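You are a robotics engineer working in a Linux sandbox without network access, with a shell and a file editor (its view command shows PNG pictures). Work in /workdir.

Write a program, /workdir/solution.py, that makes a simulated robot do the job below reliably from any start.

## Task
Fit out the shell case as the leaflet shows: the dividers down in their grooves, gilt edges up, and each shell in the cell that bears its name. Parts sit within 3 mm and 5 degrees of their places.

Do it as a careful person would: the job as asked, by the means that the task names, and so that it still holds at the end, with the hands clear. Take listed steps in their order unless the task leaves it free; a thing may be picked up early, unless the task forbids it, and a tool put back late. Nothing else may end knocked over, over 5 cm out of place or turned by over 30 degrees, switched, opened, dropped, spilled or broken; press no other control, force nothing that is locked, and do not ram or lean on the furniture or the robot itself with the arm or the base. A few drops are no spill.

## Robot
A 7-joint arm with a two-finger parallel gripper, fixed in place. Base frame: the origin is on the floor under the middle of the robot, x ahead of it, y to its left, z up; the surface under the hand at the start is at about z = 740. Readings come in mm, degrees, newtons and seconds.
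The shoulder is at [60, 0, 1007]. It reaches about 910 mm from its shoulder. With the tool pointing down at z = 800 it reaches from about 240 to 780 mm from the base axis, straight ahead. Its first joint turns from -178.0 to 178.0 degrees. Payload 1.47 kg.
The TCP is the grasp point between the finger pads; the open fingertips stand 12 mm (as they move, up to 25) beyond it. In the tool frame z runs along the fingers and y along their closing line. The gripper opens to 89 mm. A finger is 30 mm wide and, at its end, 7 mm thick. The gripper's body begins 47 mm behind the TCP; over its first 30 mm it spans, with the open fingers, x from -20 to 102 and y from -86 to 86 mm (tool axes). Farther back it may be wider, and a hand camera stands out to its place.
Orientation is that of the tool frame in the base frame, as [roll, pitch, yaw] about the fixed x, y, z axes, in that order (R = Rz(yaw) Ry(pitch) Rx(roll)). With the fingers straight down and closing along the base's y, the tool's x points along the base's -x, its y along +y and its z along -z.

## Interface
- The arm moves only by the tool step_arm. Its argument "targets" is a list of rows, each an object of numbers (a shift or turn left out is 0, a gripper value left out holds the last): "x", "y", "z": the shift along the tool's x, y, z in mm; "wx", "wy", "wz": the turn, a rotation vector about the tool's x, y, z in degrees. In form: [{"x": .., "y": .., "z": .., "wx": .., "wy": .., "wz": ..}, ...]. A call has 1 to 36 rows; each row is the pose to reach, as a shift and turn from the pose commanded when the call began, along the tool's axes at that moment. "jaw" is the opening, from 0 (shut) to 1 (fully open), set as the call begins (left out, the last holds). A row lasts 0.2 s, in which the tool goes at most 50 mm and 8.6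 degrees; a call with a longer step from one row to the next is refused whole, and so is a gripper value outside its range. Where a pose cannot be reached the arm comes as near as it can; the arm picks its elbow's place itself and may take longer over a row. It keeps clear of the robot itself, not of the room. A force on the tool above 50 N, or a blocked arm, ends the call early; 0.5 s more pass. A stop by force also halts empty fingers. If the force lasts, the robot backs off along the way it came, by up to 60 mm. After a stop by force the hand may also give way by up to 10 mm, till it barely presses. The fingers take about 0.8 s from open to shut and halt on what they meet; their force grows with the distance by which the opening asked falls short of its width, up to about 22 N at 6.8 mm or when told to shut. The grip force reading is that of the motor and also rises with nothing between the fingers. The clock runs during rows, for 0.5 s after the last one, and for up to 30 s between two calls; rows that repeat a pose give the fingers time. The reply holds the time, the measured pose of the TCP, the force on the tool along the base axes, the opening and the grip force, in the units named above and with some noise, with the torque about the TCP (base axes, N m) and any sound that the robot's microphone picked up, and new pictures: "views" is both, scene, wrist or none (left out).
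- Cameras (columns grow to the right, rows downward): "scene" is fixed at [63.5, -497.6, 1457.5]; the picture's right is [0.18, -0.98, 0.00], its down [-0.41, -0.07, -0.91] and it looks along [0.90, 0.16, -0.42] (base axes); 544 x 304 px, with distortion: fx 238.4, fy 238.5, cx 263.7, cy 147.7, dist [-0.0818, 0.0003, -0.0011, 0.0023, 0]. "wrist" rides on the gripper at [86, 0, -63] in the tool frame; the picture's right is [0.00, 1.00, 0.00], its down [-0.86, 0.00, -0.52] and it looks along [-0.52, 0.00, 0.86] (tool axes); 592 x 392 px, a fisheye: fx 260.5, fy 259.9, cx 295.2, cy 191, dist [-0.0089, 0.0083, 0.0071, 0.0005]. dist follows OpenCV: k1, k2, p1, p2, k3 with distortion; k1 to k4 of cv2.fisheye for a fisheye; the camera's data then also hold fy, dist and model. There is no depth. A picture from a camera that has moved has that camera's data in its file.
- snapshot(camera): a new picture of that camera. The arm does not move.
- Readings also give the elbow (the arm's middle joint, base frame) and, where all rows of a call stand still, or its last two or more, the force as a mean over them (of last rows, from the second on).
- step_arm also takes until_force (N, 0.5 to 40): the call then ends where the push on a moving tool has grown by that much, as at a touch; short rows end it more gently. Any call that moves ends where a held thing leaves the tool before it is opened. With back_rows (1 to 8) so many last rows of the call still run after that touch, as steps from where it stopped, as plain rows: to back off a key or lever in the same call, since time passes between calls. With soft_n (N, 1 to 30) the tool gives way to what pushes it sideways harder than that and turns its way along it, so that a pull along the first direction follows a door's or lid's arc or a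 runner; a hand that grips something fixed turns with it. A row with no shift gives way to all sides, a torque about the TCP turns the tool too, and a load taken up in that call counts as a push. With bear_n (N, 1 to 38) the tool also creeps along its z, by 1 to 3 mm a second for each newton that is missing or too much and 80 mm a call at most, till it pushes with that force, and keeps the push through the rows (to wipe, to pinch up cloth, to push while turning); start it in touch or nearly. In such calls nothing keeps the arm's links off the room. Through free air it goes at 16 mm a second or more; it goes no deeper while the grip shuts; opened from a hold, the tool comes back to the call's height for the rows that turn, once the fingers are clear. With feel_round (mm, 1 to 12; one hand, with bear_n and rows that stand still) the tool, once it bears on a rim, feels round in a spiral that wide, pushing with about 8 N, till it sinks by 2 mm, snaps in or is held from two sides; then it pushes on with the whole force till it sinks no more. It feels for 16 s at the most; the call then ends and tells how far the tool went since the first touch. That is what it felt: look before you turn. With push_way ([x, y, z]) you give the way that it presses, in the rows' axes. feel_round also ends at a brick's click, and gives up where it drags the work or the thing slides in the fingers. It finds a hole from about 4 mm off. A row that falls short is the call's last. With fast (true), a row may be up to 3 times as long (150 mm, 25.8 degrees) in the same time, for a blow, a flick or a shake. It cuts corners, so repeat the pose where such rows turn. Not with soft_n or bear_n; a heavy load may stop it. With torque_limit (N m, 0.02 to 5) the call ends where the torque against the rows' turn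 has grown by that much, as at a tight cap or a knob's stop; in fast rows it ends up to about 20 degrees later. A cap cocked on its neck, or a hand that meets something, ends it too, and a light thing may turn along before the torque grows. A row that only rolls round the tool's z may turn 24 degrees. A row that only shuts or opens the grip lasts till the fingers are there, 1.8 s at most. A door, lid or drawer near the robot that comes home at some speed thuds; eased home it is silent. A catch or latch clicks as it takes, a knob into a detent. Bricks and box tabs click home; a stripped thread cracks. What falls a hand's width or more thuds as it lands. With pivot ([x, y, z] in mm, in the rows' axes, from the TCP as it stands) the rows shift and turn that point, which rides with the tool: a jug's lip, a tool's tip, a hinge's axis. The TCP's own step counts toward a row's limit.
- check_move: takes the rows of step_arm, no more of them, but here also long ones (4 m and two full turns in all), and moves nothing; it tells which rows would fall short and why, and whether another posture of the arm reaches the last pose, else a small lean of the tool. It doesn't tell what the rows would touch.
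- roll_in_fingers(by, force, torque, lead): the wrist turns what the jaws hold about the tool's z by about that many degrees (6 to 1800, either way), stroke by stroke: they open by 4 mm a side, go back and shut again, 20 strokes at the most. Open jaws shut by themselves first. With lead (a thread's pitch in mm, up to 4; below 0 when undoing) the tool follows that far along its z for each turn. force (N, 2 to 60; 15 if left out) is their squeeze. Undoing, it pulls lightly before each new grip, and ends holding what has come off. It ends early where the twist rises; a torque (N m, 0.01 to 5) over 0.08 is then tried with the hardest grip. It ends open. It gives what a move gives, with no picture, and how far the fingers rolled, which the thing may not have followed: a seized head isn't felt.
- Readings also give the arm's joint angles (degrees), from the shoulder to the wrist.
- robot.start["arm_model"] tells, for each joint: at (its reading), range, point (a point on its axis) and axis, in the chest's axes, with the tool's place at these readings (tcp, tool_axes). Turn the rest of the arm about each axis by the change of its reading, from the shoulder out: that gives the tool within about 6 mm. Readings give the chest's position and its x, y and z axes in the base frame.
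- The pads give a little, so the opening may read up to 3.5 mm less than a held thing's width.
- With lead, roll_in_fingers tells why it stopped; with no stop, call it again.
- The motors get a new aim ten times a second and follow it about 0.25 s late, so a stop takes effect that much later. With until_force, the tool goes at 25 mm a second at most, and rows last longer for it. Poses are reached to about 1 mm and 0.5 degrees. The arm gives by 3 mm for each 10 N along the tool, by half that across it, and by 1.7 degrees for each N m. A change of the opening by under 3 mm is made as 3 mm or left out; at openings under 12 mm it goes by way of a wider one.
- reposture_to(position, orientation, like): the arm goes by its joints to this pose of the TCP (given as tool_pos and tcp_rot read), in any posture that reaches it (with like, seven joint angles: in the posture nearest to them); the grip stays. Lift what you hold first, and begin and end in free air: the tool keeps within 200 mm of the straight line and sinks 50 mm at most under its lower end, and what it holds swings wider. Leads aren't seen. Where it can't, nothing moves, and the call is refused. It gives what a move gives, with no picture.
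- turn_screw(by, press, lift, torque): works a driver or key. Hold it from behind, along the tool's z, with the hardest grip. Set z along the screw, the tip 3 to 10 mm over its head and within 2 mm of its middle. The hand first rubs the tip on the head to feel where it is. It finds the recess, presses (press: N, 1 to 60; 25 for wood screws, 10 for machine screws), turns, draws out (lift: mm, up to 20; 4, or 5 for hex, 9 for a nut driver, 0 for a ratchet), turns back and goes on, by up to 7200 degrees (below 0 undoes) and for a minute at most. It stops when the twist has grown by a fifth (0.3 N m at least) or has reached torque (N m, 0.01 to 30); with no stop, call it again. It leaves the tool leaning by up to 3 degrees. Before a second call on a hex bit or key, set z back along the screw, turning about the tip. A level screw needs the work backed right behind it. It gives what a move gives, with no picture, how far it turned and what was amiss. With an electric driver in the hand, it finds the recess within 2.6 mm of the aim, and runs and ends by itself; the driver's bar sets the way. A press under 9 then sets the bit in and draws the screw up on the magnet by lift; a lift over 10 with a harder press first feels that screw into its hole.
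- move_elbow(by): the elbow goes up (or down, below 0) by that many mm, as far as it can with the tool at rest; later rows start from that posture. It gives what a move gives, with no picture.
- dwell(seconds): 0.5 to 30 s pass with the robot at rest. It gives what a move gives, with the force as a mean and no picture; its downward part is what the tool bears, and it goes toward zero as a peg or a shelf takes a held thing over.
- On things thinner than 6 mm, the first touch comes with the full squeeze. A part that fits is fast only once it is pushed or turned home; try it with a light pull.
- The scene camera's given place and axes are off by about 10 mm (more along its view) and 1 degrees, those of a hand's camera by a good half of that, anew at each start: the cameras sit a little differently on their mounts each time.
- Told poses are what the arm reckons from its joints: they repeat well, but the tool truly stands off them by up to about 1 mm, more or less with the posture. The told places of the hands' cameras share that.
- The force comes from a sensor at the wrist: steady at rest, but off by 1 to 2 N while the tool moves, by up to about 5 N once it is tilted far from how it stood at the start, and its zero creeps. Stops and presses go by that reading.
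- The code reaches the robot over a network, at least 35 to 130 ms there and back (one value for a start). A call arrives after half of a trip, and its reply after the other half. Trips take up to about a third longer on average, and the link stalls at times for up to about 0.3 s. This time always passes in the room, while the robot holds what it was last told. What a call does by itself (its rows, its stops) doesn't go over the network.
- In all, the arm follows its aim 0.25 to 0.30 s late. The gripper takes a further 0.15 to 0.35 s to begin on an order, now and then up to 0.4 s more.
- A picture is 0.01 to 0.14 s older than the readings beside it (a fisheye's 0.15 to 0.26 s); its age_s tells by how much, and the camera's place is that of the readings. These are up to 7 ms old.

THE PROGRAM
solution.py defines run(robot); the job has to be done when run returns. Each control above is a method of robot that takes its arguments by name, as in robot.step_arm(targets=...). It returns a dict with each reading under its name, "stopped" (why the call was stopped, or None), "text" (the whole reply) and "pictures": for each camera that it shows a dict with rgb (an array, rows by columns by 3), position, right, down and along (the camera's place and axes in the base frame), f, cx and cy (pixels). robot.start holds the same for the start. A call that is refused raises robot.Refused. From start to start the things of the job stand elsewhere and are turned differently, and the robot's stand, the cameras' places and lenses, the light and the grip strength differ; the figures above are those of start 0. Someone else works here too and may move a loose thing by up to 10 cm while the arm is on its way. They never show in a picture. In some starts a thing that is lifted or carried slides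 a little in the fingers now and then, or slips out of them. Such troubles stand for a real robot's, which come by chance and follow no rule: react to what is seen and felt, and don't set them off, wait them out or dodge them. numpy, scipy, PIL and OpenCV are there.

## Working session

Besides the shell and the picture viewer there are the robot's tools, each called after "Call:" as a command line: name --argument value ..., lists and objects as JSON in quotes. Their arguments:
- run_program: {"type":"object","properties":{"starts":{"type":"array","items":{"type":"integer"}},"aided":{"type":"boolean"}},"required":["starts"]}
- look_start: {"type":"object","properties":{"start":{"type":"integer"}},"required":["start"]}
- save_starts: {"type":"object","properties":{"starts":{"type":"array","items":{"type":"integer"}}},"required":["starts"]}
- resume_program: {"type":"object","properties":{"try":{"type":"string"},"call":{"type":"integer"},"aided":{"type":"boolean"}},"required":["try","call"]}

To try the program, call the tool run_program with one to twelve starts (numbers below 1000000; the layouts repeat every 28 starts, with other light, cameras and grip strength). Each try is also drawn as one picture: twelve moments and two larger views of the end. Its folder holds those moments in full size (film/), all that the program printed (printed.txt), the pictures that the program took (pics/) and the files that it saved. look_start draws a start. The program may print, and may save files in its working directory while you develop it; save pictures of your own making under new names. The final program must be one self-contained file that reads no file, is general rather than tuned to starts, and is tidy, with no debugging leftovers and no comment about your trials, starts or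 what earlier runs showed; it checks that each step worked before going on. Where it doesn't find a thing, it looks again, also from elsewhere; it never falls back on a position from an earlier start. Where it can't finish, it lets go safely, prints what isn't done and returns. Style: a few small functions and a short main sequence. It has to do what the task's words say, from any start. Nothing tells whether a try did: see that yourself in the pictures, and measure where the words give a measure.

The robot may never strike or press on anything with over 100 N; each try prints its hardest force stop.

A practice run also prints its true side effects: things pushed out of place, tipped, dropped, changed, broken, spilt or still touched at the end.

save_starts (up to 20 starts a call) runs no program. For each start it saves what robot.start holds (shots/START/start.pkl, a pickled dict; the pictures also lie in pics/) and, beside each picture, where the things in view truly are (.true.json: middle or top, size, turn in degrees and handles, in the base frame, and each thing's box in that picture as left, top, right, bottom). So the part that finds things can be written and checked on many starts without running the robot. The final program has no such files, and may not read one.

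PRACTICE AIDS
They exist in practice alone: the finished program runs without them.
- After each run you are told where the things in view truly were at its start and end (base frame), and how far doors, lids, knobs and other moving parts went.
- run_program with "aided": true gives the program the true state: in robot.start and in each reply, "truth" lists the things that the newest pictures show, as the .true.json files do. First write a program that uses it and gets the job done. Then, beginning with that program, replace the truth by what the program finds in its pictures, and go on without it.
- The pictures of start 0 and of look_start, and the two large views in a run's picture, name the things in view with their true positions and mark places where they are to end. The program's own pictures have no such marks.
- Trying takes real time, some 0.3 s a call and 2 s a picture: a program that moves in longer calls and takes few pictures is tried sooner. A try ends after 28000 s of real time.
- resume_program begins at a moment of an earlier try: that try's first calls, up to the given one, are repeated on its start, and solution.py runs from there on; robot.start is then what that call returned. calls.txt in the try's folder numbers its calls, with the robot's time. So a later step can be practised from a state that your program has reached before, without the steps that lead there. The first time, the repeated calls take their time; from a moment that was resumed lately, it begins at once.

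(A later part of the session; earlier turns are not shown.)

View /workdir/view/a.png

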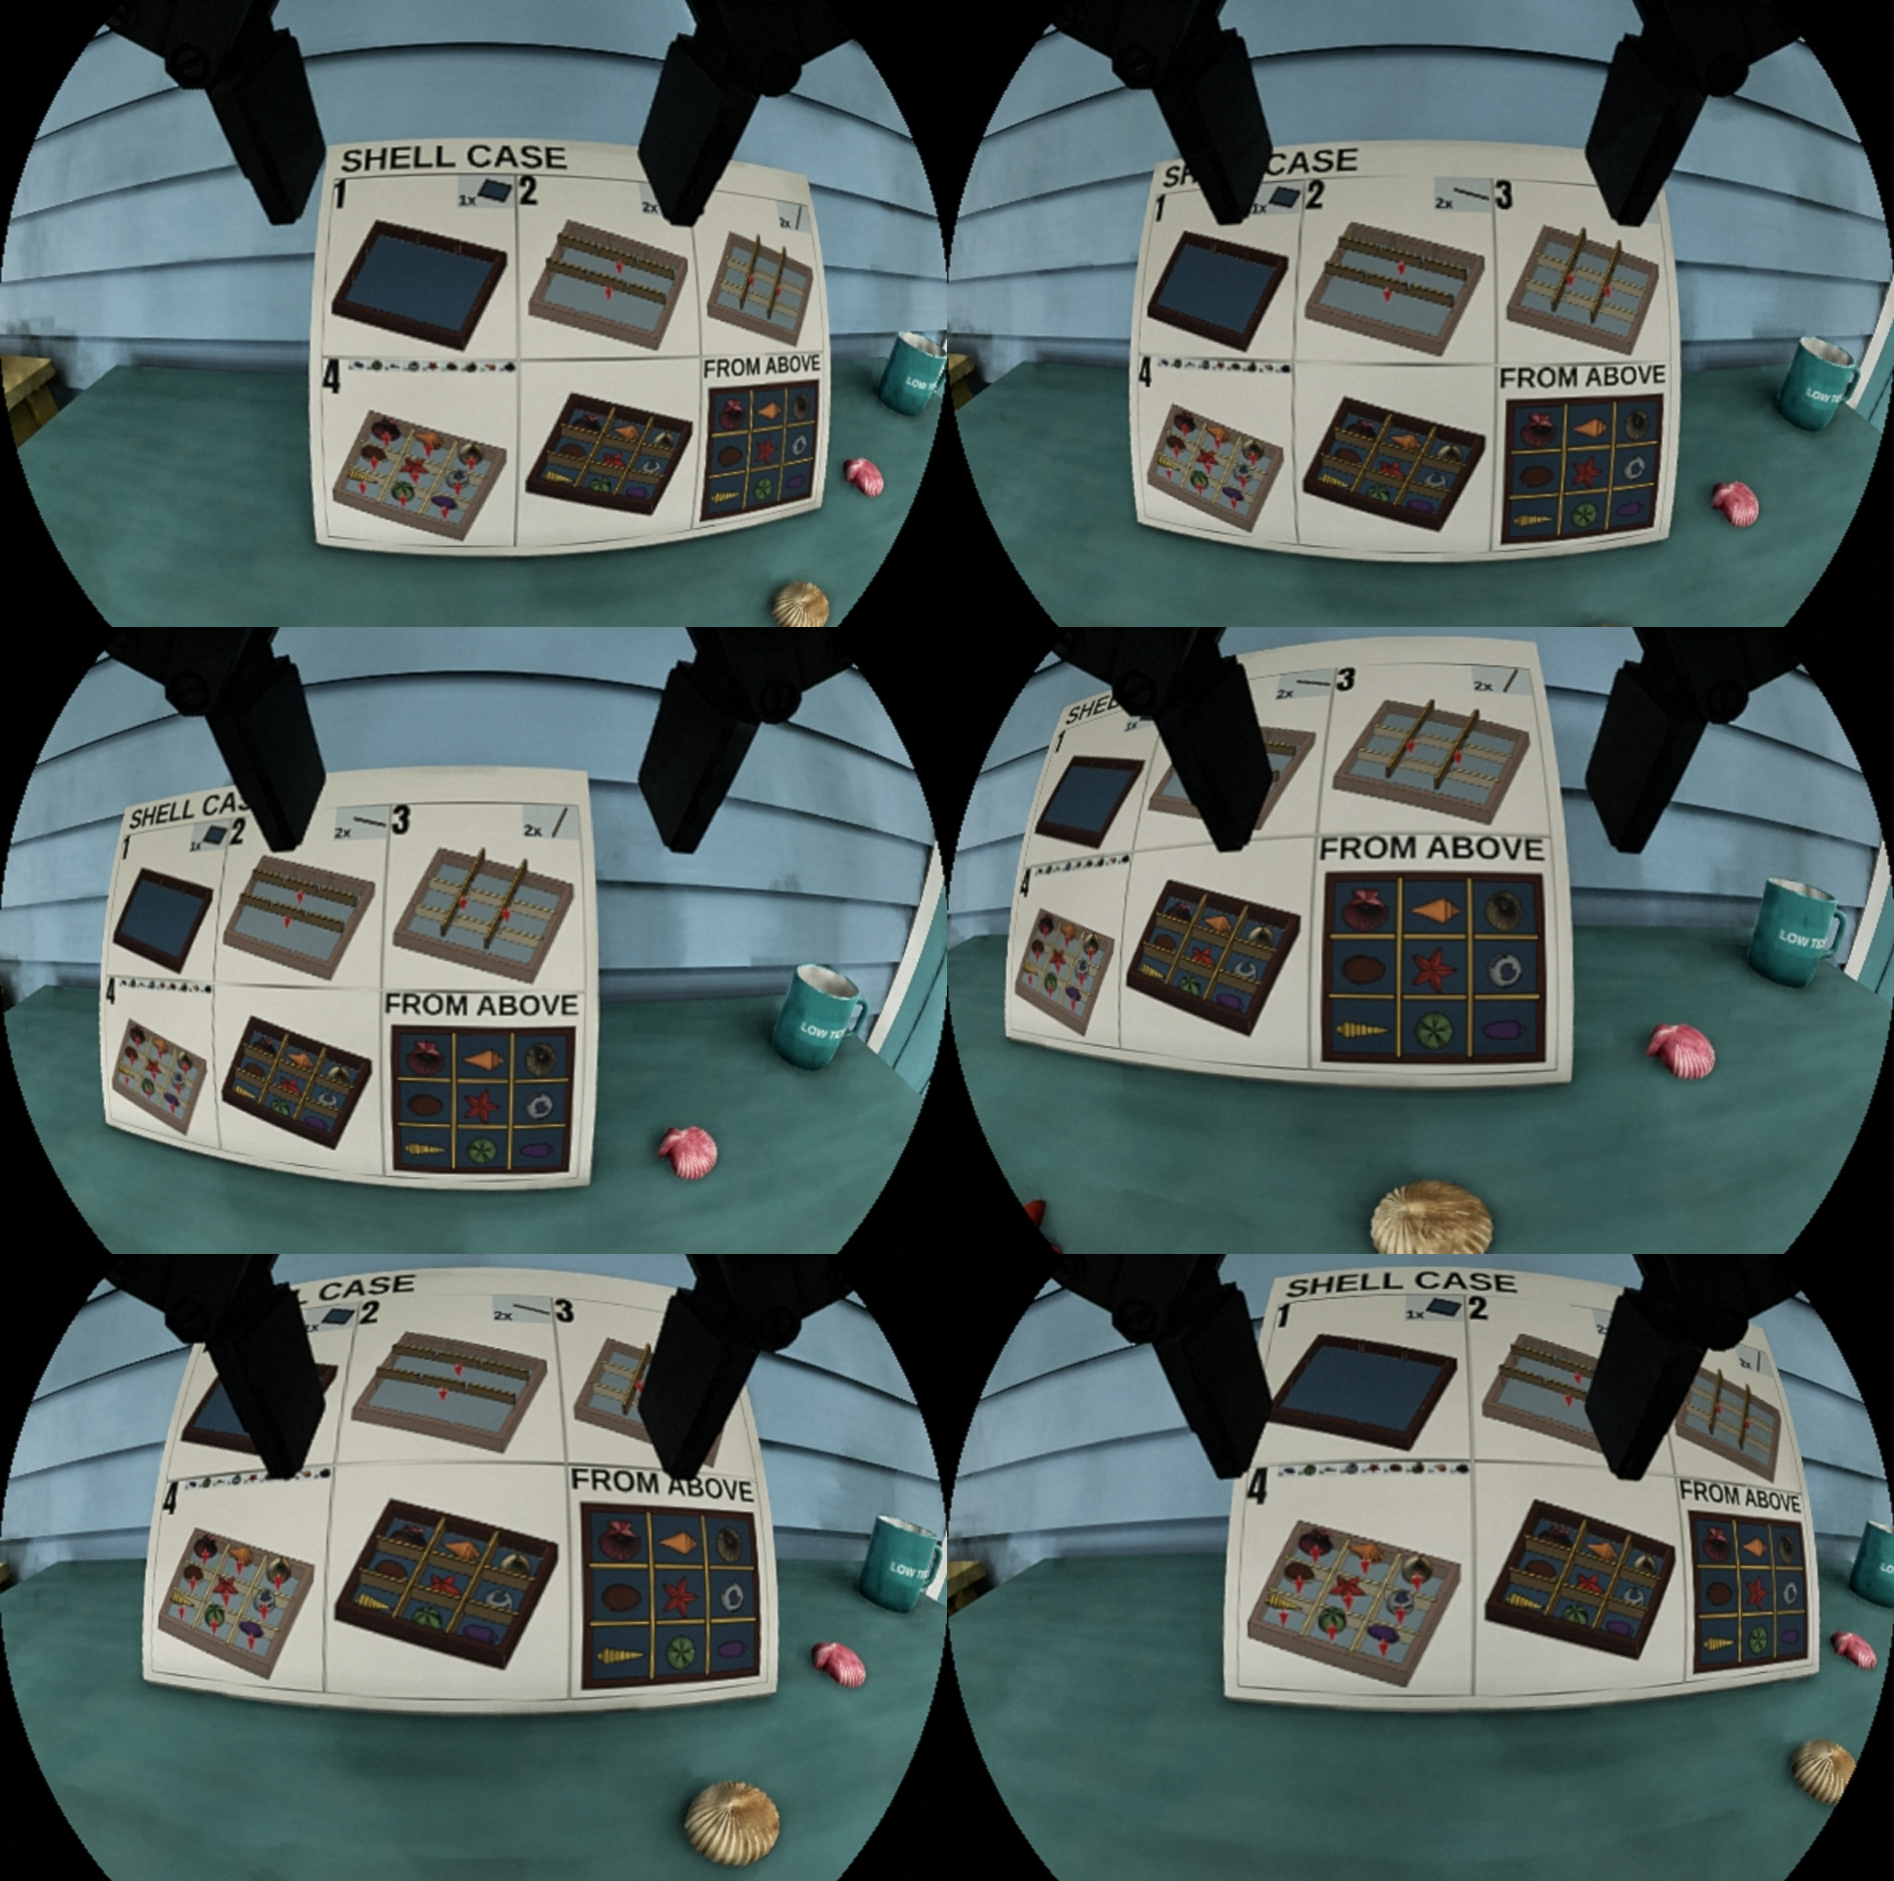

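View /workdir/view/b.png

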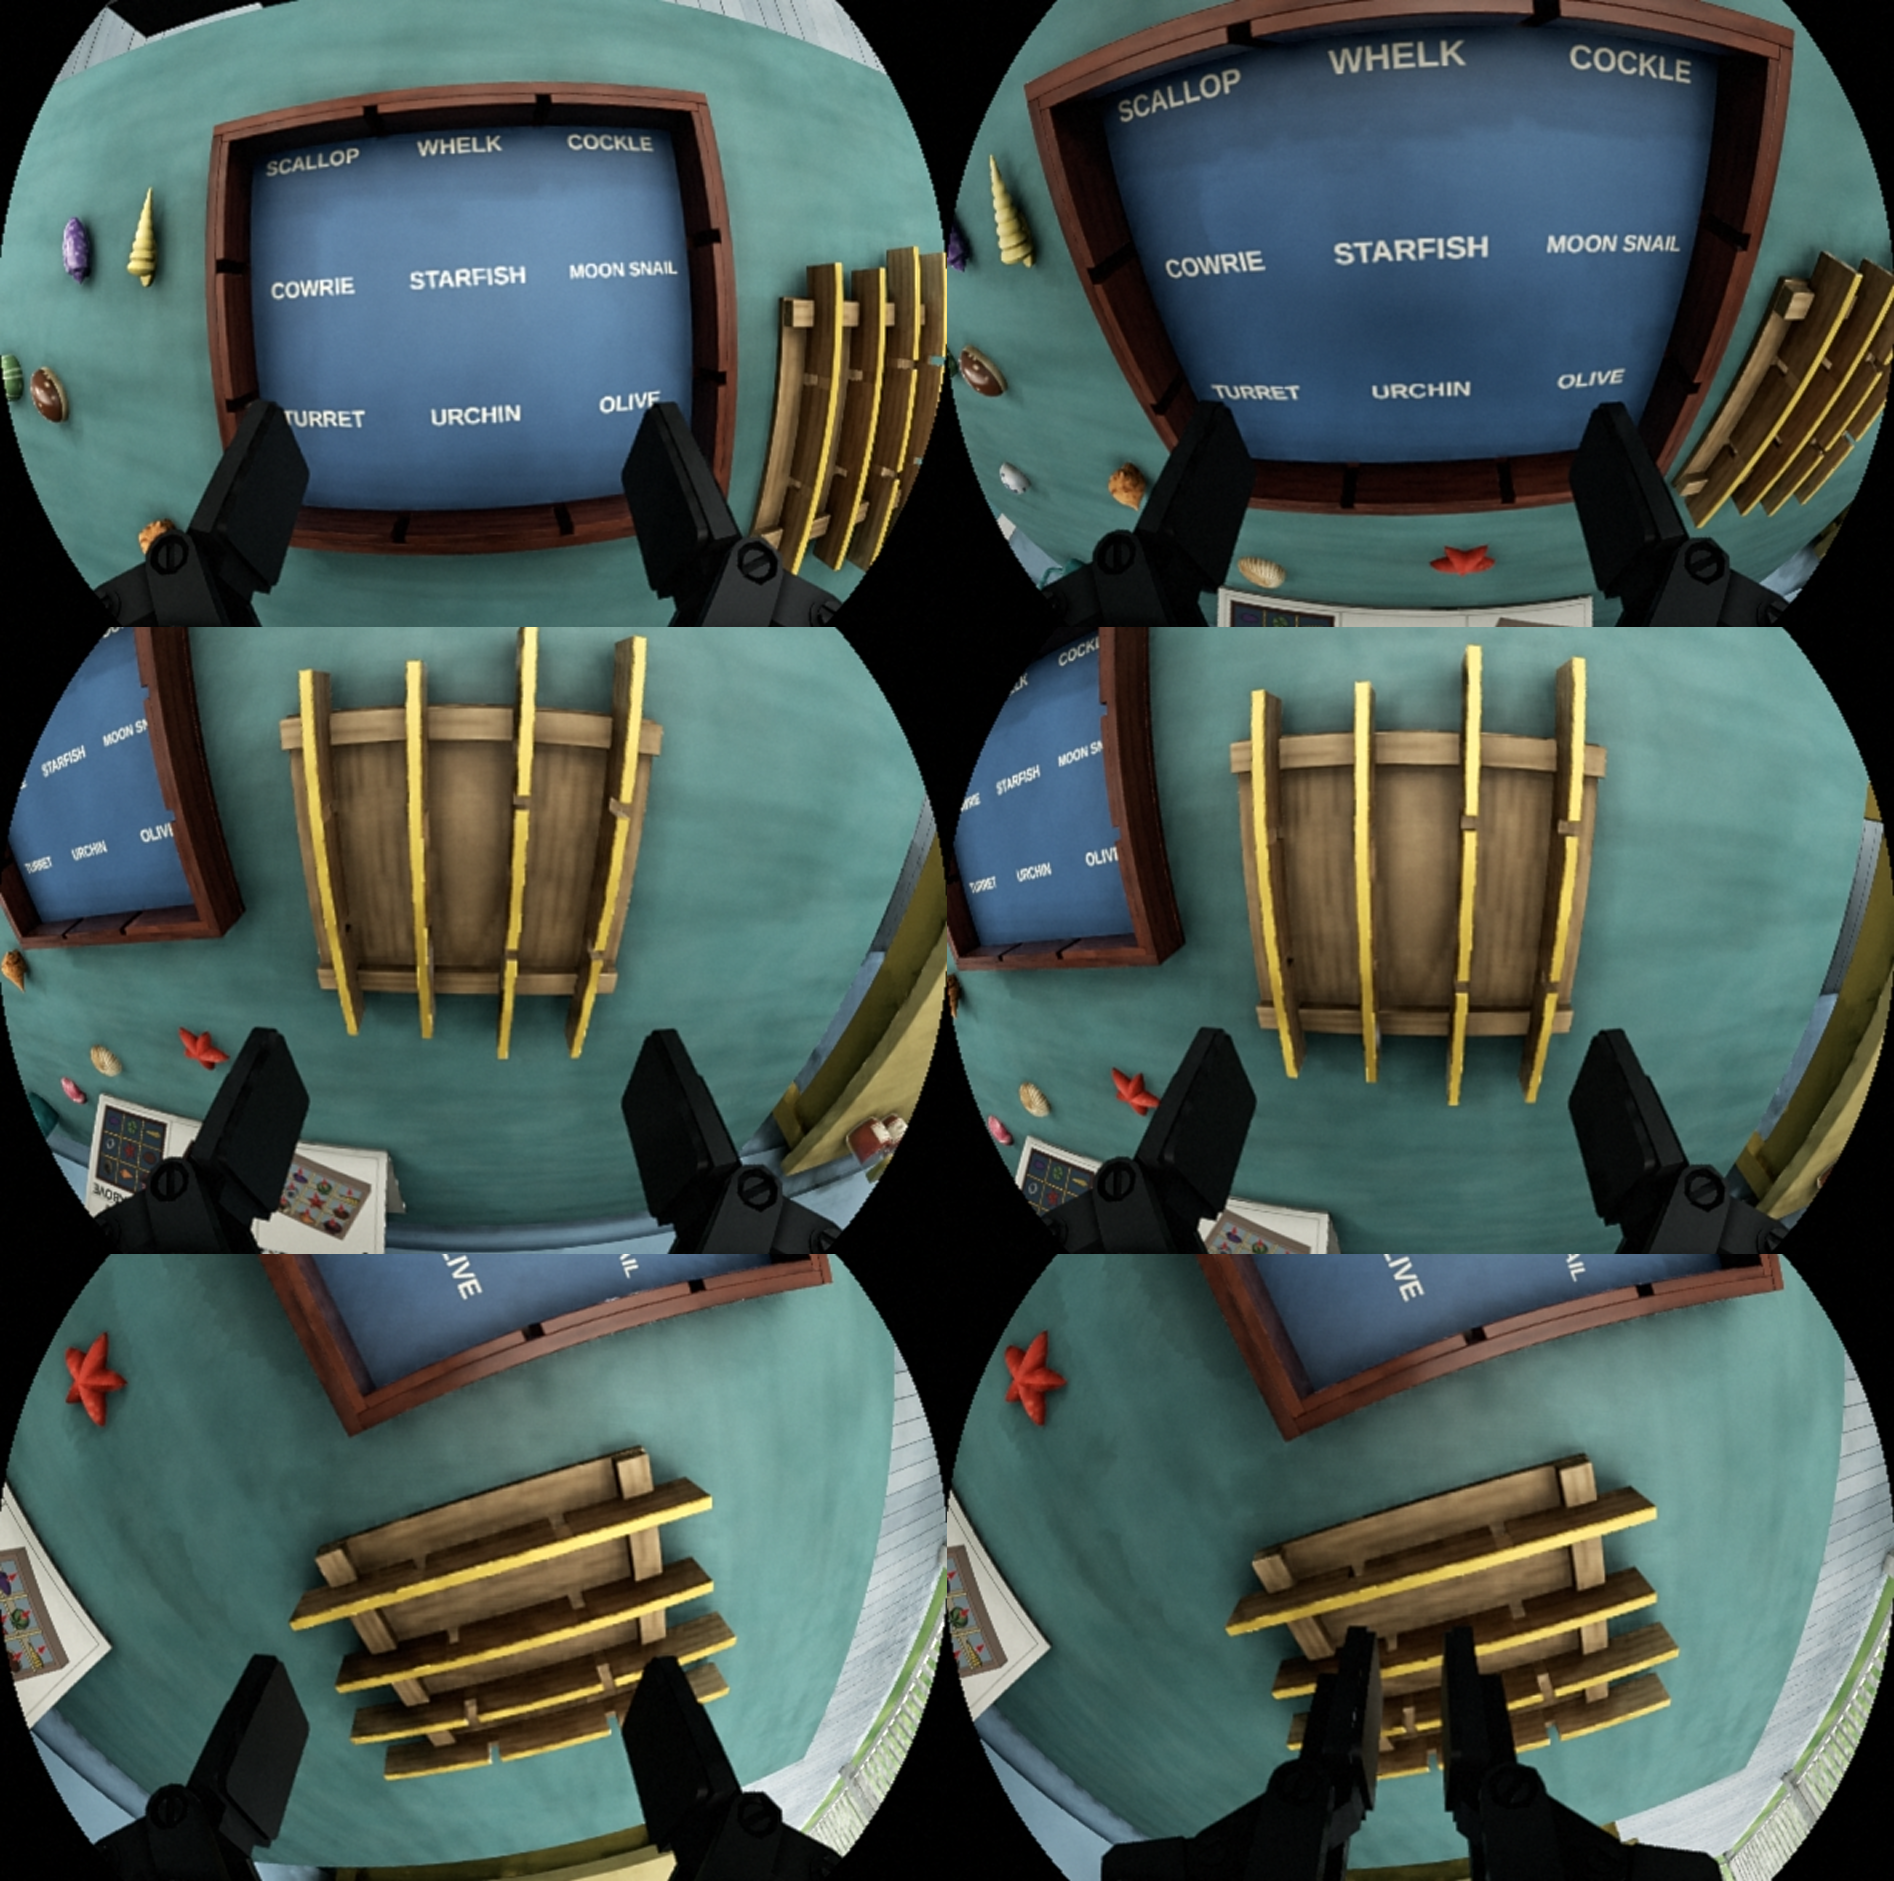

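View /workdir/runs/004_start0/film.png

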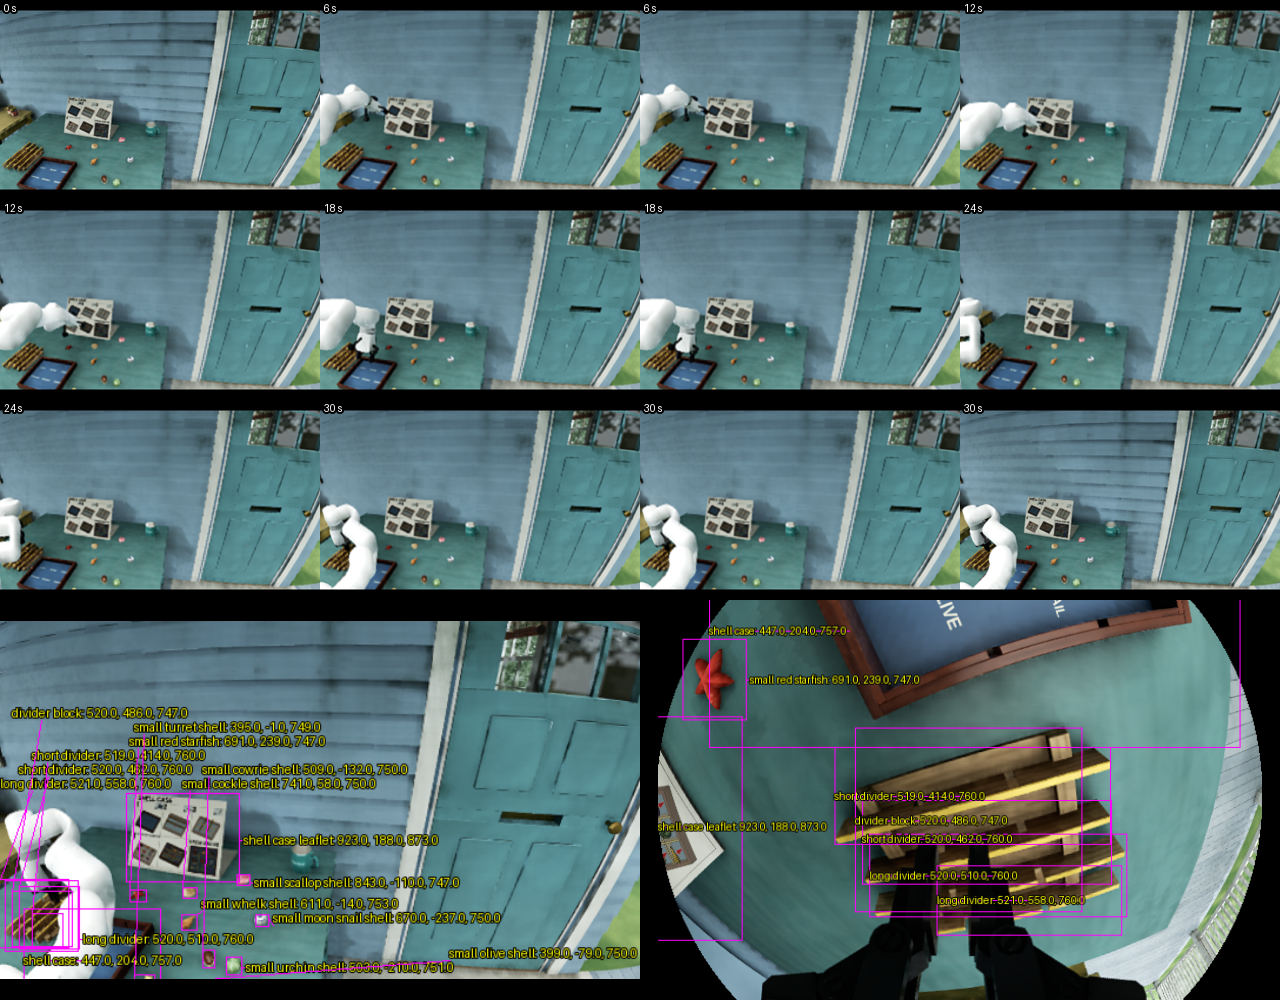

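```bash
cd /workdir; ls runs/004_start0/film; cat runs/004_start0/pics/007_wrist.json; echo;  cat runs/004_start0/pics/000_wrist.json; python3 - <<'E'
import pickle,numpy as np
from scipy.spatial.transform import Rotation as Rot
for s in range(28):
    d=pickle.load(open(f'shots/{s}/start.pkl','rb'))
    R=Rot.from_euler('xyz',d['tcp_rot'],degrees=True).as_matrix(); w=d['pictures']['wrist']
    print(s,(R.T@(w['position']-d['tool_pos'])).round(1),(R.T@w['along']).round(3),(R.T@w['right']).round(3),w['f'],w['cx'],w['cy'],w['dist'],w['rgb'].shape,d['pictures']['scene']['position'],d['chest position'],d['arm_model']['point'][0])
E
```

```text
00_0s.png
01_6s.png
02_6s.png
03_12s.png
04_12s.png
05_18s.png
06_18s.png
07_24s.png
08_24s.png
09_30s.png
10_30s.png
11_30s.png
{"position": [652.7, 58.5, 902.2], "right": [0.0015, 1.0, 0.0038], "down": [0.4071, -0.0041, 0.9134], "along": [0.9134, 0.0003, -0.4071], "f": 260.5, "cx": 295.2, "cy": 191.0, "fy": 259.9, "dist": [-0.0089, 0.0083, 0.0071, 0.0005], "model": "fisheye", "age_s": 0.215}
{"position": [275.2, 360.2, 1109.8], "right": [0.0007, 1.0, 0.0003], "down": [0.8548, -0.0008, 0.5189], "along": [0.5189, -0.0001, -0.8548], "f": 260.5, "cx": 295.2, "cy": 191.0, "fy": 259.9, "dist": [-0.0089, 0.0083, 0.0071, 0.0005], "model": "fisheye", "age_s": 0.219}0 [ 86.8  -0.9 -62.8] [-0.519 -0.     0.855] [-0.001  1.    -0.   ] 260.5 295.2 191.0 [-0.0089  0.0083  0.0071  0.0005] (392, 592, 3) [  63.5 -497.6 1457.5] [-0.1, -0.0, 1007.0] [60.0, 0.0, 0.0]
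1 [ 85.3  -1.5 -62.8] [-0.516  0.     0.856] [0.001 1.    0.   ] 260.5 295.2 191.0 [-0.0089  0.0083  0.0071  0.0005] (392, 592, 3) [ 404.6  642.3 1451.6] [-0.2, -0.1, 1007.0] [60.0, 0.0, 0.0]
2 [ 85.2   1.8 -62.6] [-0.516 -0.001  0.857] [-0.     1.     0.001] 260.5 295.2 191.0 [-0.0089  0.0083  0.0071  0.0005] (392, 592, 3) [ 229.9  646.4 1292.9] [0.0, 0.2, 1006.9] [60.0, 0.0, 0.0]
3 [ 85.8  -1.2 -63.2] [-0.518 -0.002  0.855] [0.    1.    0.002] 260.5 295.2 191.0 [-0.0089  0.0083  0.0071  0.0005] (392, 592, 3) [ 227.2  640.7 1454.3] [0.0, -0.1, 1006.9] [60.0, 0.0, 0.0]
4 [ 87.2  -0.4 -63.2] [-0.518 -0.001  0.856] [0.001 1.    0.002] 260.5 295.2 191.0 [-0.0089  0.0083  0.0071  0.0005] (392, 592, 3) [ 220.7  496.  1449.2] [-0.2, 0.2, 1007.0] [60.0, 0.0, 0.0]
5 [ 84.7  -0.3 -62.8] [-0.516 -0.001  0.856] [0.001 1.    0.001] 260.5 295.2 191.0 [-0.0089  0.0083  0.0071  0.0005] (392, 592, 3) [ 229.7 -640.2 1297.5] [-0.1, 0.2, 1007.0] [60.0, 0.0, 0.0]
6 [ 86.   -1.  -62.8] [-0.517 -0.     0.856] [-0.001  1.    -0.   ] 260.5 295.2 191.0 [-0.0089  0.0083  0.0071  0.0005] (392, 592, 3) [ 222.4 -488.  1454.9] [0.1, -0.1, 1006.9] [60.0, 0.0, 0.0]
7 [ 85.3   1.6 -62.8] [-0.518  0.001  0.856] [ 0.     1.    -0.001] 260.5 295.2 191.0 [-0.0089  0.0083  0.0071  0.0005] (392, 592, 3) [ 397.   492.6 1450.9] [-0.2, -0.1, 1007.0] [60.0, 0.0, 0.0]
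8 [ 87.3  -1.4 -63. ] [-0.518 -0.     0.855] [0.001 1.    0.001] 260.5 295.2 191.0 [-0.0089  0.0083  0.0071  0.0005] (392, 592, 3) [ 402.2 -488.2 1454.5] [-0.0, -0.1, 1007.1] [60.0, 0.0, 0.0]
9 [ 87.9  -0.3 -62.8] [-0.517 -0.     0.856] [-0.  1.  0.] 260.5 295.2 191.0 [-0.0089  0.0083  0.0071  0.0005] (392, 592, 3) [  62.7 -644.8 1297.3] [-0.1, -0.1, 1006.9] [60.0, 0.0, 0.0]
10 [ 85.2  -0.3 -62.9] [-0.517 -0.001  0.856] [-0.001  1.     0.001] 260.5 295.2 191.0 [-0.0089  0.0083  0.0071  0.0005] (392, 592, 3) [  59.9  643.4 1294.5] [0.1, 0.0, 1007.2] [60.0, 0.0, 0.0]
11 [ 85.9  -1.3 -62.6] [-0.517  0.001  0.856] [ 0.001  1.    -0.   ] 260.5 295.2 191.0 [-0.0089  0.0083  0.0071  0.0005] (392, 592, 3) [  55.6  489.5 1294.4] [-0.1, -0.0, 1006.9] [60.0, 0.0, 0.0]
12 [ 84.7   0.7 -62.7] [-0.517  0.001  0.856] [ 0.001  1.    -0.001] 260.5 295.2 191.0 [-0.0089  0.0083  0.0071  0.0005] (392, 592, 3) [  56.8  641.2 1293.5] [-0.2, -0.2, 1007.1] [60.0, 0.0, 0.0]
13 [ 86.9   1.3 -63.2] [-0.518 -0.003  0.855] [-0.001  1.     0.002] 260.5 295.2 191.0 [-0.0089  0.0083  0.0071  0.0005] (392, 592, 3) [ 230.2 -494.9 1453.8] [0.1, -0.1, 1006.9] [60.0, 0.0, 0.0]
14 [ 87.5   0.5 -62.8] [-0.516 -0.001  0.856] [-0.001  1.    -0.   ] 260.5 295.2 191.0 [-0.0089  0.0083  0.0071  0.0005] (392, 592, 3) [ 223.3 -640.4 1452.6] [0.0, 0.1, 1007.0] [60.0, 0.0, 0.0]
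15 [ 87.1   0.9 -62.8] [-0.517 -0.     0.856] [-0.  1.  0.] 260.5 295.2 191.0 [-0.0089  0.0083  0.0071  0.0005] (392, 592, 3) [ 226.2 -491.5 1293. ] [-0.2, -0.1, 1007.1] [60.0, 0.0, 0.0]
16 [ 86.2   1.3 -63.1] [-0.517 -0.001  0.856] [0.    1.    0.002] 260.5 295.2 191.0 [-0.0089  0.0083  0.0071  0.0005] (392, 592, 3) [ 396.9  640.8 1452.2] [-0.2, -0.0, 1007.0] [60.0, 0.0, 0.0]
17 [ 84.4  -0.1 -62.8] [-0.517 -0.     0.856] [-0.  1.  0.] 260.5 295.2 191.0 [-0.0089  0.0083  0.0071  0.0005] (392, 592, 3) [ 218.1  639.4 1292.6] [0.1, 0.0, 1006.9] [60.0, 0.0, 0.0]
18 [ 87.1  -0.5 -63.1] [-0.517 -0.001  0.856] [-0.001  1.     0.001] 260.5 295.2 191.0 [-0.0089  0.0083  0.0071  0.0005] (392, 592, 3) [  53.7 -637.5 1296.2] [0.0, -0.1, 1007.0] [60.0, 0.0, 0.0]
19 [ 84.7  -0.9 -62.5] [-0.518  0.001  0.855] [ 0.001  1.    -0.   ] 260.5 295.2 191.0 [-0.0089  0.0083  0.0071  0.0005] (392, 592, 3) [  54.8  640.4 1293.2] [-0.0, 0.1, 1006.8] [60.0, 0.0, 0.0]
20 [ 86.1  -1.3 -62.8] [-0.518 -0.001  0.855] [-0.     1.     0.001] 260.5 295.2 191.0 [-0.0089  0.0083  0.0071  0.0005] (392, 592, 3) [ 219.5 -487.3 1295.6] [0.2, -0.1, 1007.0] [60.0, 0.0, 0.0]
21 [ 85.4  -1.5 -62.6] [-0.517 -0.001  0.856] [-0.001  1.     0.001] 260.5 295.2 191.0 [-0.0089  0.0083  0.0071  0.0005] (392, 592, 3) [ 226.6 -641.3 1453.4] [0.0, 0.1, 1007.1] [60.0, 0.0, 0.0]
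22 [ 85.8  -1.7 -62.6] [-0.517  0.001  0.856] [ 0.001  1.    -0.001] 260.5 295.2 191.0 [-0.0089  0.0083  0.0071  0.0005] (392, 592, 3) [ 399.8  639.5 1453. ] [0.0, 0.0, 1006.9] [60.0, 0.0, 0.0]
23 [ 86.4  -1.6 -62.5] [-0.517  0.002  0.856] [ 0.002  1.    -0.001] 260.5 295.2 191.0 [-0.0089  0.0083  0.0071  0.0005] (392, 592, 3) [ 394.9  643.7 1451.1] [-0.1, -0.1, 1007.0] [60.0, 0.0, 0.0]
24 [ 84.8  -0.8 -62.7] [-0.516  0.002  0.856] [ 0.002  1.    -0.001] 260.5 295.2 191.0 [-0.0089  0.0083  0.0071  0.0005] (392, 592, 3) [  64.1 -495.1 1296. ] [-0.1, -0.0, 1007.0] [60.0, 0.0, 0.0]
25 [ 86.6  -1.  -63. ] [-0.517  0.001  0.856] [-0.     1.    -0.001] 260.5 295.2 191.0 [-0.0089  0.0083  0.0071  0.0005] (392, 592, 3) [  63.  -495.6 1457.4] [-0.1, -0.0, 1007.2] [60.0, 0.0, 0.0]
26 [ 85.   -0.5 -62.8] [-0.517 -0.001  0.856] [-0.001  1.     0.001] 260.5 295.2 191.0 [-0.0089  0.0083  0.0071  0.0005] (392, 592, 3) [ 228.3  644.1 1452.6] [-0.1, 0.2, 1006.9] [60.0, 0.0, 0.0]
27 [ 85.7  -1.3 -62.9] [-0.518 -0.     0.855] [-0.002  1.    -0.001] 260.5 295.2 191.0 [-0.0089  0.0083  0.0071  0.0005] (392, 592, 3) [ 218.4  639.5 1453.1] [-0.0, 0.1, 1006.8] [60.0, 0.0, 0.0]
```

```bash
cd /workdir; cat > explib.py <<'E'
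import numpy as np, cv2, pickle
from scipy.spatial.transform import Rotation as Rot

def pose(r):
    return np.array(r['tool_pos'],float), Rot.from_euler('xyz', r['tcp_rot'], degrees=True).as_matrix()
def ori(yaw, lean=(0,0)):
    return Rot.from_rotvec([lean[1],-lean[0],0],degrees=True).as_matrix()@Rot.from_euler('z',yaw,degrees=True).as_matrix()@np.diag([1.,-1,-1])
class Arm:
    def __init__(s, robot):
        s.robot=robot; s.r=robot.start; s.log=[]
        s.p,s.R=pose(s.r); s.lean=np.zeros(2)
        az=np.degrees(np.arctan2(s.p[1],s.p[0]-60)); g=az-s.r['joint angles'][6]
        y=np.degrees(np.arctan2(s.R[1,0],s.R[0,0])); s.yaw=g+(y-g+180)%360-180
    def go(s,p,yaw=None,lean=(0,0),step=40,hold=2,tag=None,**kw):
        p=np.array(p,float); lean=np.array(lean,float); yaw=s.yaw if yaw is None else yaw
        n=int(max(1,np.ceil(np.linalg.norm(p-s.p)/step),np.ceil((abs(yaw-s.yaw)+np.linalg.norm(lean-s.lean))/8)))
        way=[(s.p+(p-s.p)*k/n,ori(s.yaw+(yaw-s.yaw)*k/n,s.lean+(lean-s.lean)*k/n)) for k in range(1,n+1)]
        parts=[way[i:i+20] for i in range(0,n,20)]
        for i,part in enumerate(parts):
            rows=[dict(zip(('x','y','z','wx','wy','wz'),map(float,np.r_[s.R.T@(q-s.p),Rot.from_matrix(s.R.T@R).as_rotvec(degrees=True)]))) for q,R in part]
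            last=i==len(parts)-1
            s.r=s.robot.step_arm(targets=rows+rows[-1:]*(hold if last else 0),**{k:v for k,v in kw.items() if last or k!='views'})
            s.p,s.R=part[-1]
            if s.r['stopped']: break
        s.yaw,s.lean=yaw,lean
        mp,mR=pose(s.r)
        print(tag,'t',s.r['t'],'cmd',p.round(1),yaw,'err',(mp-p).round(2),Rot.from_matrix(mR@s.R.T).as_rotvec(degrees=True).round(2),'F',s.r['force'],s.r['ft_torque'],'gap',s.r['finger_gap'],s.r['grip_force'],'j',s.r['joint angles'],s.r['stopped'],[ (k,v) for k,v in s.r.items() if k not in KNOWN])
        s.log.append((tag,s.r))
        if s.r['stopped']: s.p=mp
        return s.r
    def save(s,name):
        pickle.dump(s.log,open(name,'wb'))
KNOWN={'stopped','text','t','tool_pos','tcp_rot','force','ft_torque','finger_gap','grip_force','joint angles','elbow','chest position','chest axes','pictures','truth'}
def hd(a): return np.array([np.cos(np.radians(a)),np.sin(np.radians(a))])
E
cat explib.py > solution.py; cat >> solution.py <<'E'
def run(robot):
    a=Arm(robot); T=robot.start['truth']; a.log.append(('start',robot.start))
    c=np.array([t['centre'] for t in T if t['name']=='shell case'][0])[:2]
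    az=np.degrees(np.arctan2(c[1],c[0]-60))
    a.go(a.p,az)
    for dy,z,back in ((0,900,10),(-70,850,10),(-140,900,10),(-140,820,20),(-40,820,20),(70,850,10),(140,900,10),(140,820,20),(40,820,20),(0,980,-20)):
        a.go([*(c-back*hd(az+dy)),z],az+dy,views='wrist',tag='case')
    a.go([*c,900],az)
    for t in T:
        if 'small' in t['name']:
            q=np.array(t['centre'][:2]); az2=np.degrees(np.arctan2(q[1],q[0]-60))
            a.go([*(q-86*hd(az2)),860],az2)
            a.go([*(q-80*hd(az2)),810],az2,views='wrist',tag=t['name'])
            if np.hypot(q[0]-60,q[1])<650:
                a.go([*(q-80*hd(az2+90)),810],az2+90,views='wrist',tag=t['name'])
            a.go([*a.p[:2],860])
    a.go([330,-300,860],-40)
    for jaw in (1,.8,.6,.4,.2,.07,0):
        a.go([330,-300,775],jaw=jaw,hold=6,views='wrist',tag='jaw')
        a.go([330,-300,745],step=1.5,until_force=3,tag='touch')
        a.r=robot.dwell(seconds=.5); print(a.r['text'])
        a.go(a.p+[0,0,15],step=10)
    a.go([400,-100,900],0,jaw=1)
    for d in (.3,.6,.9,1.2,1.2,.9,.6,.3,0):
        a.go([400+d,-100+d,900],d/3,tag='small')
    a.save('log.pkl')
E
```

```text
(no output)
```

Call:
run_program --starts '[0]' --aided true

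```text
start 0: the program ran to its end; ended at 169 s after 83 calls; force stops 0; side effects: none; picture: runs/005_start0/film.png
truly, at the start (base frame, mm): shell case middle [447.0, 204.0, 757.0], turned 93.0 degrees; long divider middle [521.0, 558.0, 760.0], turned -1.0 degrees; long divider middle [520.0, 510.0, 760.0], turned -1.0 degrees; short divider middle [520.0, 462.0, 760.0], turned -1.0 degrees; short divider middle [519.0, 414.0, 760.0], turned -1.0 degrees; small scallop shell middle [843.0, -110.0, 747.0], turned -37.0 degrees; small whelk shell middle [611.0, -14.0, 753.0], turned 163.0 degrees; small cockle shell middle [741.0, 58.0, 750.0], turned 2.0 degrees; small cowrie shell middle [509.0, -132.0, 750.0], turned -141.0 degrees; small red starfish middle [691.0, 239.0, 747.0], turned -73.0 degrees; small moon snail shell middle [670.0, -237.0, 750.0], turned 87.0 degrees; small turret shell middle [395.0, -1.0, 749.0], turned 177.0 degrees; small urchin shell middle [503.0, -210.0, 751.0], turned -119.0 degrees; small olive shell middle [399.0, -79.0, 750.0], turned 17.0 degrees; divider block middle [520.0, 486.0, 747.0], turned -1.0 degrees
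truly, at the end (base frame, mm): shell case middle [447.0, 204.0, 757.0], turned 93.0 degrees; short divider middle [519.0, 414.0, 760.0], turned -1.0 degrees; small scallop shell middle [843.0, -110.0, 747.0], turned -37.0 degrees; small whelk shell middle [611.0, -14.0, 753.0], turned 163.0 degrees; small cockle shell middle [741.0, 58.0, 750.0], turned 2.0 degrees; small cowrie shell middle [509.0, -132.0, 750.0], turned -141.0 degrees; small moon snail shell middle [670.0, -237.0, 750.0], turned 87.0 degrees; small turret shell middle [395.0, -1.0, 749.0], turned 177.0 degrees; small urchin shell middle [503.0, -210.0, 751.0], turned -119.0 degrees; small olive shell middle [399.0, -79.0, 750.0], turned 17.0 degrees
4.5, 146.4, -5.7, 51.0, -11.7] None [('mean force', [0.02, -0.41, 0.38]), ("joints allow a turn about the tool's z of", [200.0, -210.0])]
small t 160.6 cmd [400.6 -99.4 900. ] 0.19999999999999998 err [0.3 0.3 0. ] [-0.1 -0.1 -0.3] F [0.0, -0.4, 0.2] [0.06, 0.0, 0.0] gap 88.8 0.0 j [-1.5, -17.7, -14.4, 146.2, -5.6, 51.0, -11.6] None [('mean force', [-0.04, -0.46, 0.23]), ("joints allow a turn about the tool's z of", [200.0, -210.0])]
small t 161.8 cmd [400.9 -99.1 900. ] 0.3 err [ 0.   0.  -0.1] [-0.1 -0.1  0.1] F [-0.2, -0.2, 0.2] [0.04, -0.04, 0.0] gap 88.8 0.0 j [-1.4, -17.7, -14.5, 146.2, -5.7, 51.0, -12.1] None [('mean force', [-0.06, -0.48, 0.11]), ("joints allow a turn about the tool's z of", [200.0, -210.0])]
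small t 162.9 cmd [401.2 -98.8 900. ] 0.39999999999999997 err [0.5 0.9 0.1] [-0.1 -0.1 -0. ] F [-0.2, -0.6, 0.4] [0.1, -0.03, 0.0] gap 88.8 0.0 j [-1.3, -17.6, -14.4, 146.1, -5.6, 51.0, -12.0] None [('mean force', [-0.04, -0.57, 0.27]), ("joints allow a turn about the tool's z of", [200.0, -210.0])]
small t 164.1 cmd [401.2 -98.8 900. ] 0.39999999999999997 err [0.4 0.9 0.1] [-0.1 -0.1 -0. ] F [0.0, -0.8, 0.2] [0.12, -0.01, 0.0] gap 88.8 0.1 j [-1.3, -17.6, -14.4, 146.1, -5.6, 51.0, -12.0] None [('mean force', [-0.05, -0.61, 0.3]), ("joints allow a turn about the tool's z of", [200.0, -210.0])]
small t 165.3 cmd [400.9 -99.1 900. ] 0.3 err [-0.1  0.1  0.2] [ 0.  -0.1  0.1] F [0.0, 0.0, 0.2] [0.0, 0.0, -0.01] gap 88.8 0.0 j [-1.4, -17.7, -14.5, 146.2, -5.7, 51.0, -12.1] None [('mean force', [-0.06, -0.16, 0.24]), ("joints allow a turn about the tool's z of", [200.0, -210.0])]
small t 166.4 cmd [400.6 -99.4 900. ] 0.19999999999999998 err [0.3 0.4 0.2] [-0.1 -0.1  0.2] F [0.1, 0.0, 0.1] [0.0, 0.0, 0.0] gap 88.8 0.0 j [-1.4, -17.7, -14.5, 146.2, -5.7, 51.0, -12.1] None [('mean force', [-0.03, -0.12, 0.21]), ("joints allow a turn about the tool's z of", [200.0, -210.0])]
small t 167.6 cmd [400.3 -99.7 900. ] 0.09999999999999999 err [0.6 0.7 0.2] [-0.1 -0.1 -0.2] F [-0.1, -0.5, 0.4] [0.08, -0.02, 0.0] gap 88.8 0.0 j [-1.5, -17.7, -14.4, 146.2, -5.6, 51.0, -11.6] None [('mean force', [-0.07, -0.33, 0.38]), ("joints allow a turn about the tool's z of", [200.0, -210.0])]
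small t 168.8 cmd [ 400. -100.  900.] 0.0 err [-0.2  0.7 -0.1] [-0.1 -0.1 -0.1] F [-0.1, -0.8, 0.4] [0.12, -0.02, 0.0] gap 88.8 0.2 j [-1.5, -17.9, -14.4, 146.4, -5.7, 51.0, -11.7] None [('mean force', [-0.02, -0.56, 0.4]), ("joints allow a turn about the tool's z of", [200.0, -210.0])]
```

```bash
cd /workdir; ls runs/005_start0 | head; grep -E "^(case|touch|small t 15|jaw)|tool_pos|^force|mean force:" runs/005_start0/printed.txt | sed -e "s/\[('mean force.*//" | cut -c1-230
```

```text
calls.txt
film
film.png
log.pkl
pics
printed.txt
solution.py
case t 7.1 cmd [438.2 199.3 900. ] 27.79513962483534 err [-0.45 -0.64 -0.3 ] [-0.05  0.09  0.1 ] F [0.2, -0.3, 0.0] [0.06, 0.03, 0.0] gap 88.8 0.0 j [32.4, -3.1, -4.7, 132.2, -0.3, 51.0, 0.0] None 
case t 9.9 cmd [439.6 210.7 850. ] -42.20486037516466 err [-0.69 -0.22  0.3 ] [-0.01  0.14  0.1 ] F [0.2, -0.6, -0.1] [0.09, 0.03, 0.0] gap 88.8 0.1 j [32.0, 3.2, -3.0, 134.1, 0.3, 42.8, 70.9] None 
case t 12.7 cmd [450.8 213.3 900. ] -112.20486037516466 err [-0.08  0.14  0.2 ] [ 0.09 -0.04 -0.1 ] F [0.5, -0.3, 0.0] [0.04, 0.07, 0.0] gap 88.8 0.1 j [31.9, 0.1, -3.3, 128.6, 0.1, 51.3, 140.9] None 
case t 14.3 cmd [454.6 222.5 820. ] -112.20486037516466 err [ 0.14 -0.22 -0.4 ] [ 0.09 -0.04 -0.1 ] F [0.1, -0.4, 0.2] [0.06, 0.01, 0.0] gap 88.8 0.0 j [37.7, 10.2, -8.4, 131.5, 2.5, 38.5, 139.8] None 
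case t 17.8 cmd [427.5 208.2 820. ] -12.20486037516466 err [-0.15 -0.33 -0.3 ] [ 0.1  -0.02 -0.2 ] F [0.1, 0.0, -0.1] [0.0, 0.01, 0.0] gap 88.8 0.0 j [29.3, 5.1, 0.2, 138.1, 0.0, 36.7, 41.9] None 
case t 21.6 cmd [448.4 194.1 850. ] 97.79513962483534 err [-0.56 -0.19 -0.1 ] [-0.09 -0.11  0.  ] F [0.2, -0.3, -0.1] [0.05, 0.03, 0.0] gap 88.8 0.2 j [22.1, 3.2, 4.5, 134.3, -0.5, 42.5, -70.8] None 
case t 24.4 cmd [456.8 201.9 900. ] 167.79513962483534 err [ 0.03 -0.39 -0.5 ] [ 0.17 -0.14 -0.19] F [0.0, -0.3, 0.3] [0.05, -0.01, 0.0] gap 88.8 0.0 j [20.7, 0.0, 6.2, 128.8, 0.1, 51.0, -140.8] None 
case t 26.0 cmd [466.5 199.8 820. ] 167.79513962483534 err [-0.65 -0.07  0.1 ] [ 0.17 -0.14 -0.19] F [-0.1, -0.3, 0.4] [0.05, -0.01, 0.0] gap 88.8 0.1 j [20.2, 9.9, 6.0, 131.7, -1.5, 38.2, -140.4] None 
case t 29.6 cmd [439.4 185.5 820. ] 67.79513962483534 err [-0.44 -0.28 -0.1 ] [ 0.09 -0.04  0.  ] F [0.2, -0.6, 0.0] [0.08, 0.03, 0.0] gap 88.8 0.0 j [26.4, 5.1, -0.4, 138.1, 0.2, 36.8, -42.0] None 
case t 31.5 cmd [464.7 213.3 980. ] 27.79513962483534 err [-0.29 -0.23  0.2 ] [ 0.05 -0.09  0.  ] F [0.0, -0.3, 0.0] [0.04, -0.01, 0.0] gap 88.8 0.0 j [26.8, -2.9, 1.0, 118.1, 0.1, 64.7, 0.0] None 
jaw t 108.4 cmd [ 330. -300.  775.] -40 err [-0.7 -0.1 -0.3] [-0.14 -0.01 -0.2 ] F [0.1, -0.5, 0.4] [0.07, 0.02, 0.01] gap 88.8 0.0 j [-18.0, 10.5, -28.9, 142.9, 10.6, 28.2, -15.6] None 
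touch t 112.3 cmd [ 330. -300.  745.] -40 err [-0.3 -0.2  7.4] [-0.14 -0.01 -0.2 ] F [0.1, -0.3, 0.6] [0.05, -0.01, 0.01] gap 88.8 0.1 j [-19.8, 14.8, -26.2, 142.7, 15.4, 24.7, -19.1] stopped in row 17: the force on the tool chang
tool_pos: [329.6, -300.2, 752.5]
force: [0.0, -0.5, 0.3]
mean force: [0.1, -0.33, 0.34]
jaw t 116.7 cmd [ 330. -300.  775.] -40 err [-0.7 -0.1 -0.7] [-0.14 -0.01 -0.2 ] F [0.1, -0.4, 0.3] [0.07, 0.02, 0.0] gap 70.8 0.0 j [-18.1, 10.6, -28.8, 142.9, 10.6, 28.1, -15.7] None 
touch t 119.8 cmd [ 330. -300.  745.] -40 err [ 0.2  0.  13.6] [-0.14 -0.01 -0.2 ] F [0.0, -0.9, 0.2] [0.13, -0.03, 0.0] gap 70.8 0.2 j [-19.2, 13.6, -27.0, 142.7, 14.1, 25.7, -18.1] stopped in row 13: the force on the tool change
tool_pos: [330.1, -299.9, 758.6]
force: [0.0, -0.8, 0.0]
mean force: [0.04, -0.76, 0.21]
jaw t 124.1 cmd [ 330. -300.  775.] -40 err [-0.2  0.   0.1] [-0.14 -0.01 -0.2 ] F [0.2, -0.5, 0.2] [0.09, 0.04, 0.0] gap 52.8 0.1 j [-18.0, 10.5, -28.8, 142.8, 10.5, 28.3, -15.5] None 
touch t 126.7 cmd [ 330. -300.  745.] -40 err [-0.2 -0.2 17.5] [-0.14 -0.01 -0.2 ] F [0.1, -0.6, 1.1] [0.09, -0.01, 0.0] gap 52.8 0.0 j [-19.0, 12.9, -27.4, 142.7, 13.2, 26.3, -17.5] stopped in row 10: the force on the tool change
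tool_pos: [329.6, -300.1, 762.5]
force: [0.1, -0.5, 0.7]
mean force: [0.16, -0.55, 0.67]
jaw t 131.1 cmd [ 330. -300.  775.] -40 err [0.2 0.4 0.2] [-0.14 -0.01 -0.2 ] F [0.1, -0.1, 0.1] [0.03, 0.01, 0.0] gap 36.0 0.1 j [-18.0, 10.5, -28.7, 142.8, 10.5, 28.2, -15.4] None 
touch t 133.5 cmd [ 330. -300.  745.] -40 err [ 0.   0.1 19.6] [-0.14 -0.01 -0.2 ] F [0.1, -0.5, 0.3] [0.08, 0.0, 0.0] gap 36.0 0.0 j [-18.8, 12.5, -27.6, 142.8, 12.8, 26.6, -17.2] stopped in row 9: the force on the tool changed b
tool_pos: [329.9, -299.8, 764.6]
force: [-0.1, -0.3, 0.3]
mean force: [0.05, -0.47, 0.28]
jaw t 137.8 cmd [ 330. -300.  775.] -40 err [-0.2  0.4  0. ] [-0.14 -0.01 -0.2 ] F [-0.1, -0.4, 0.4] [0.06, -0.02, 0.01] gap 18.1 0.0 j [-18.1, 10.4, -28.7, 142.9, 10.5, 28.2, -15.5] None 
touch t 140.1 cmd [ 330. -300.  745.] -40 err [-0.2  0.1 20.3] [-0.14 -0.01 -0.2 ] F [0.1, -0.2, 0.7] [0.02, -0.01, 0.0] gap 18.1 0.0 j [-18.8, 12.3, -27.7, 142.8, 12.6, 26.7, -17.0] stopped in row 9: the force on the tool changed
tool_pos: [329.7, -299.8, 765.3]
force: [0.2, -0.2, 0.4]
mean force: [0.06, -0.37, 0.47]
jaw t 144.5 cmd [ 330. -300.  775.] -40 err [-0.3  0.1 -0.2] [-0.14 -0.01 -0.2 ] F [-0.1, 0.0, 0.5] [0.01, -0.02, 0.01] gap 6.0 0.0 j [-18.1, 10.5, -28.7, 142.9, 10.5, 28.2, -15.5] None 
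touch t 146.7 cmd [ 330. -300.  745.] -40 err [-0.2 -0.3 19.9] [-0.14 -0.01 -0.2 ] F [0.1, -0.3, 0.7] [0.07, 0.02, 0.01] gap 6.0 0.0 j [-18.8, 12.4, -27.7, 142.8, 12.6, 26.7, -17.1] stopped in row 8: the force on the tool changed 
tool_pos: [329.7, -300.2, 764.9]
force: [-0.1, -0.3, 0.1]
mean force: [0.14, -0.38, 0.24]
jaw t 151.1 cmd [ 330. -300.  775.] -40 err [-0.1  0.5  0.3] [-0.14 -0.01 -0.2 ] F [-0.2, -0.4, 0.5] [0.07, -0.03, 0.0] gap 0.0 17.5 j [-18.1, 10.4, -28.7, 142.9, 10.4, 28.3, -15.4] None 
touch t 153.5 cmd [ 330. -300.  745.] -40 err [ 0.3  0.  19.3] [-0.14 -0.01 -0.2 ] F [0.4, -0.5, 0.7] [0.06, 0.03, 0.0] gap 0.0 18.1 j [-18.9, 12.5, -27.5, 142.8, 12.8, 26.6, -17.1] stopped in row 9: the force on the tool changed 
tool_pos: [330.2, -299.9, 764.3]
force: [0.4, -0.5, 0.5]
mean force: [0.23, -0.49, 0.55]
small t 159.4 cmd [400.3 -99.7 900. ] 0.09999999999999999 err [-0.4  0.7  0.1] [-0.1 -0.1 -0.2] F [0.0, -0.4, 0.2] [0.06, 0.0, 0.0] gap 88.8 0.1 j [-1.5, -17.9, -14.5, 146.4, -5.7, 51.0, -11.7] None 
```

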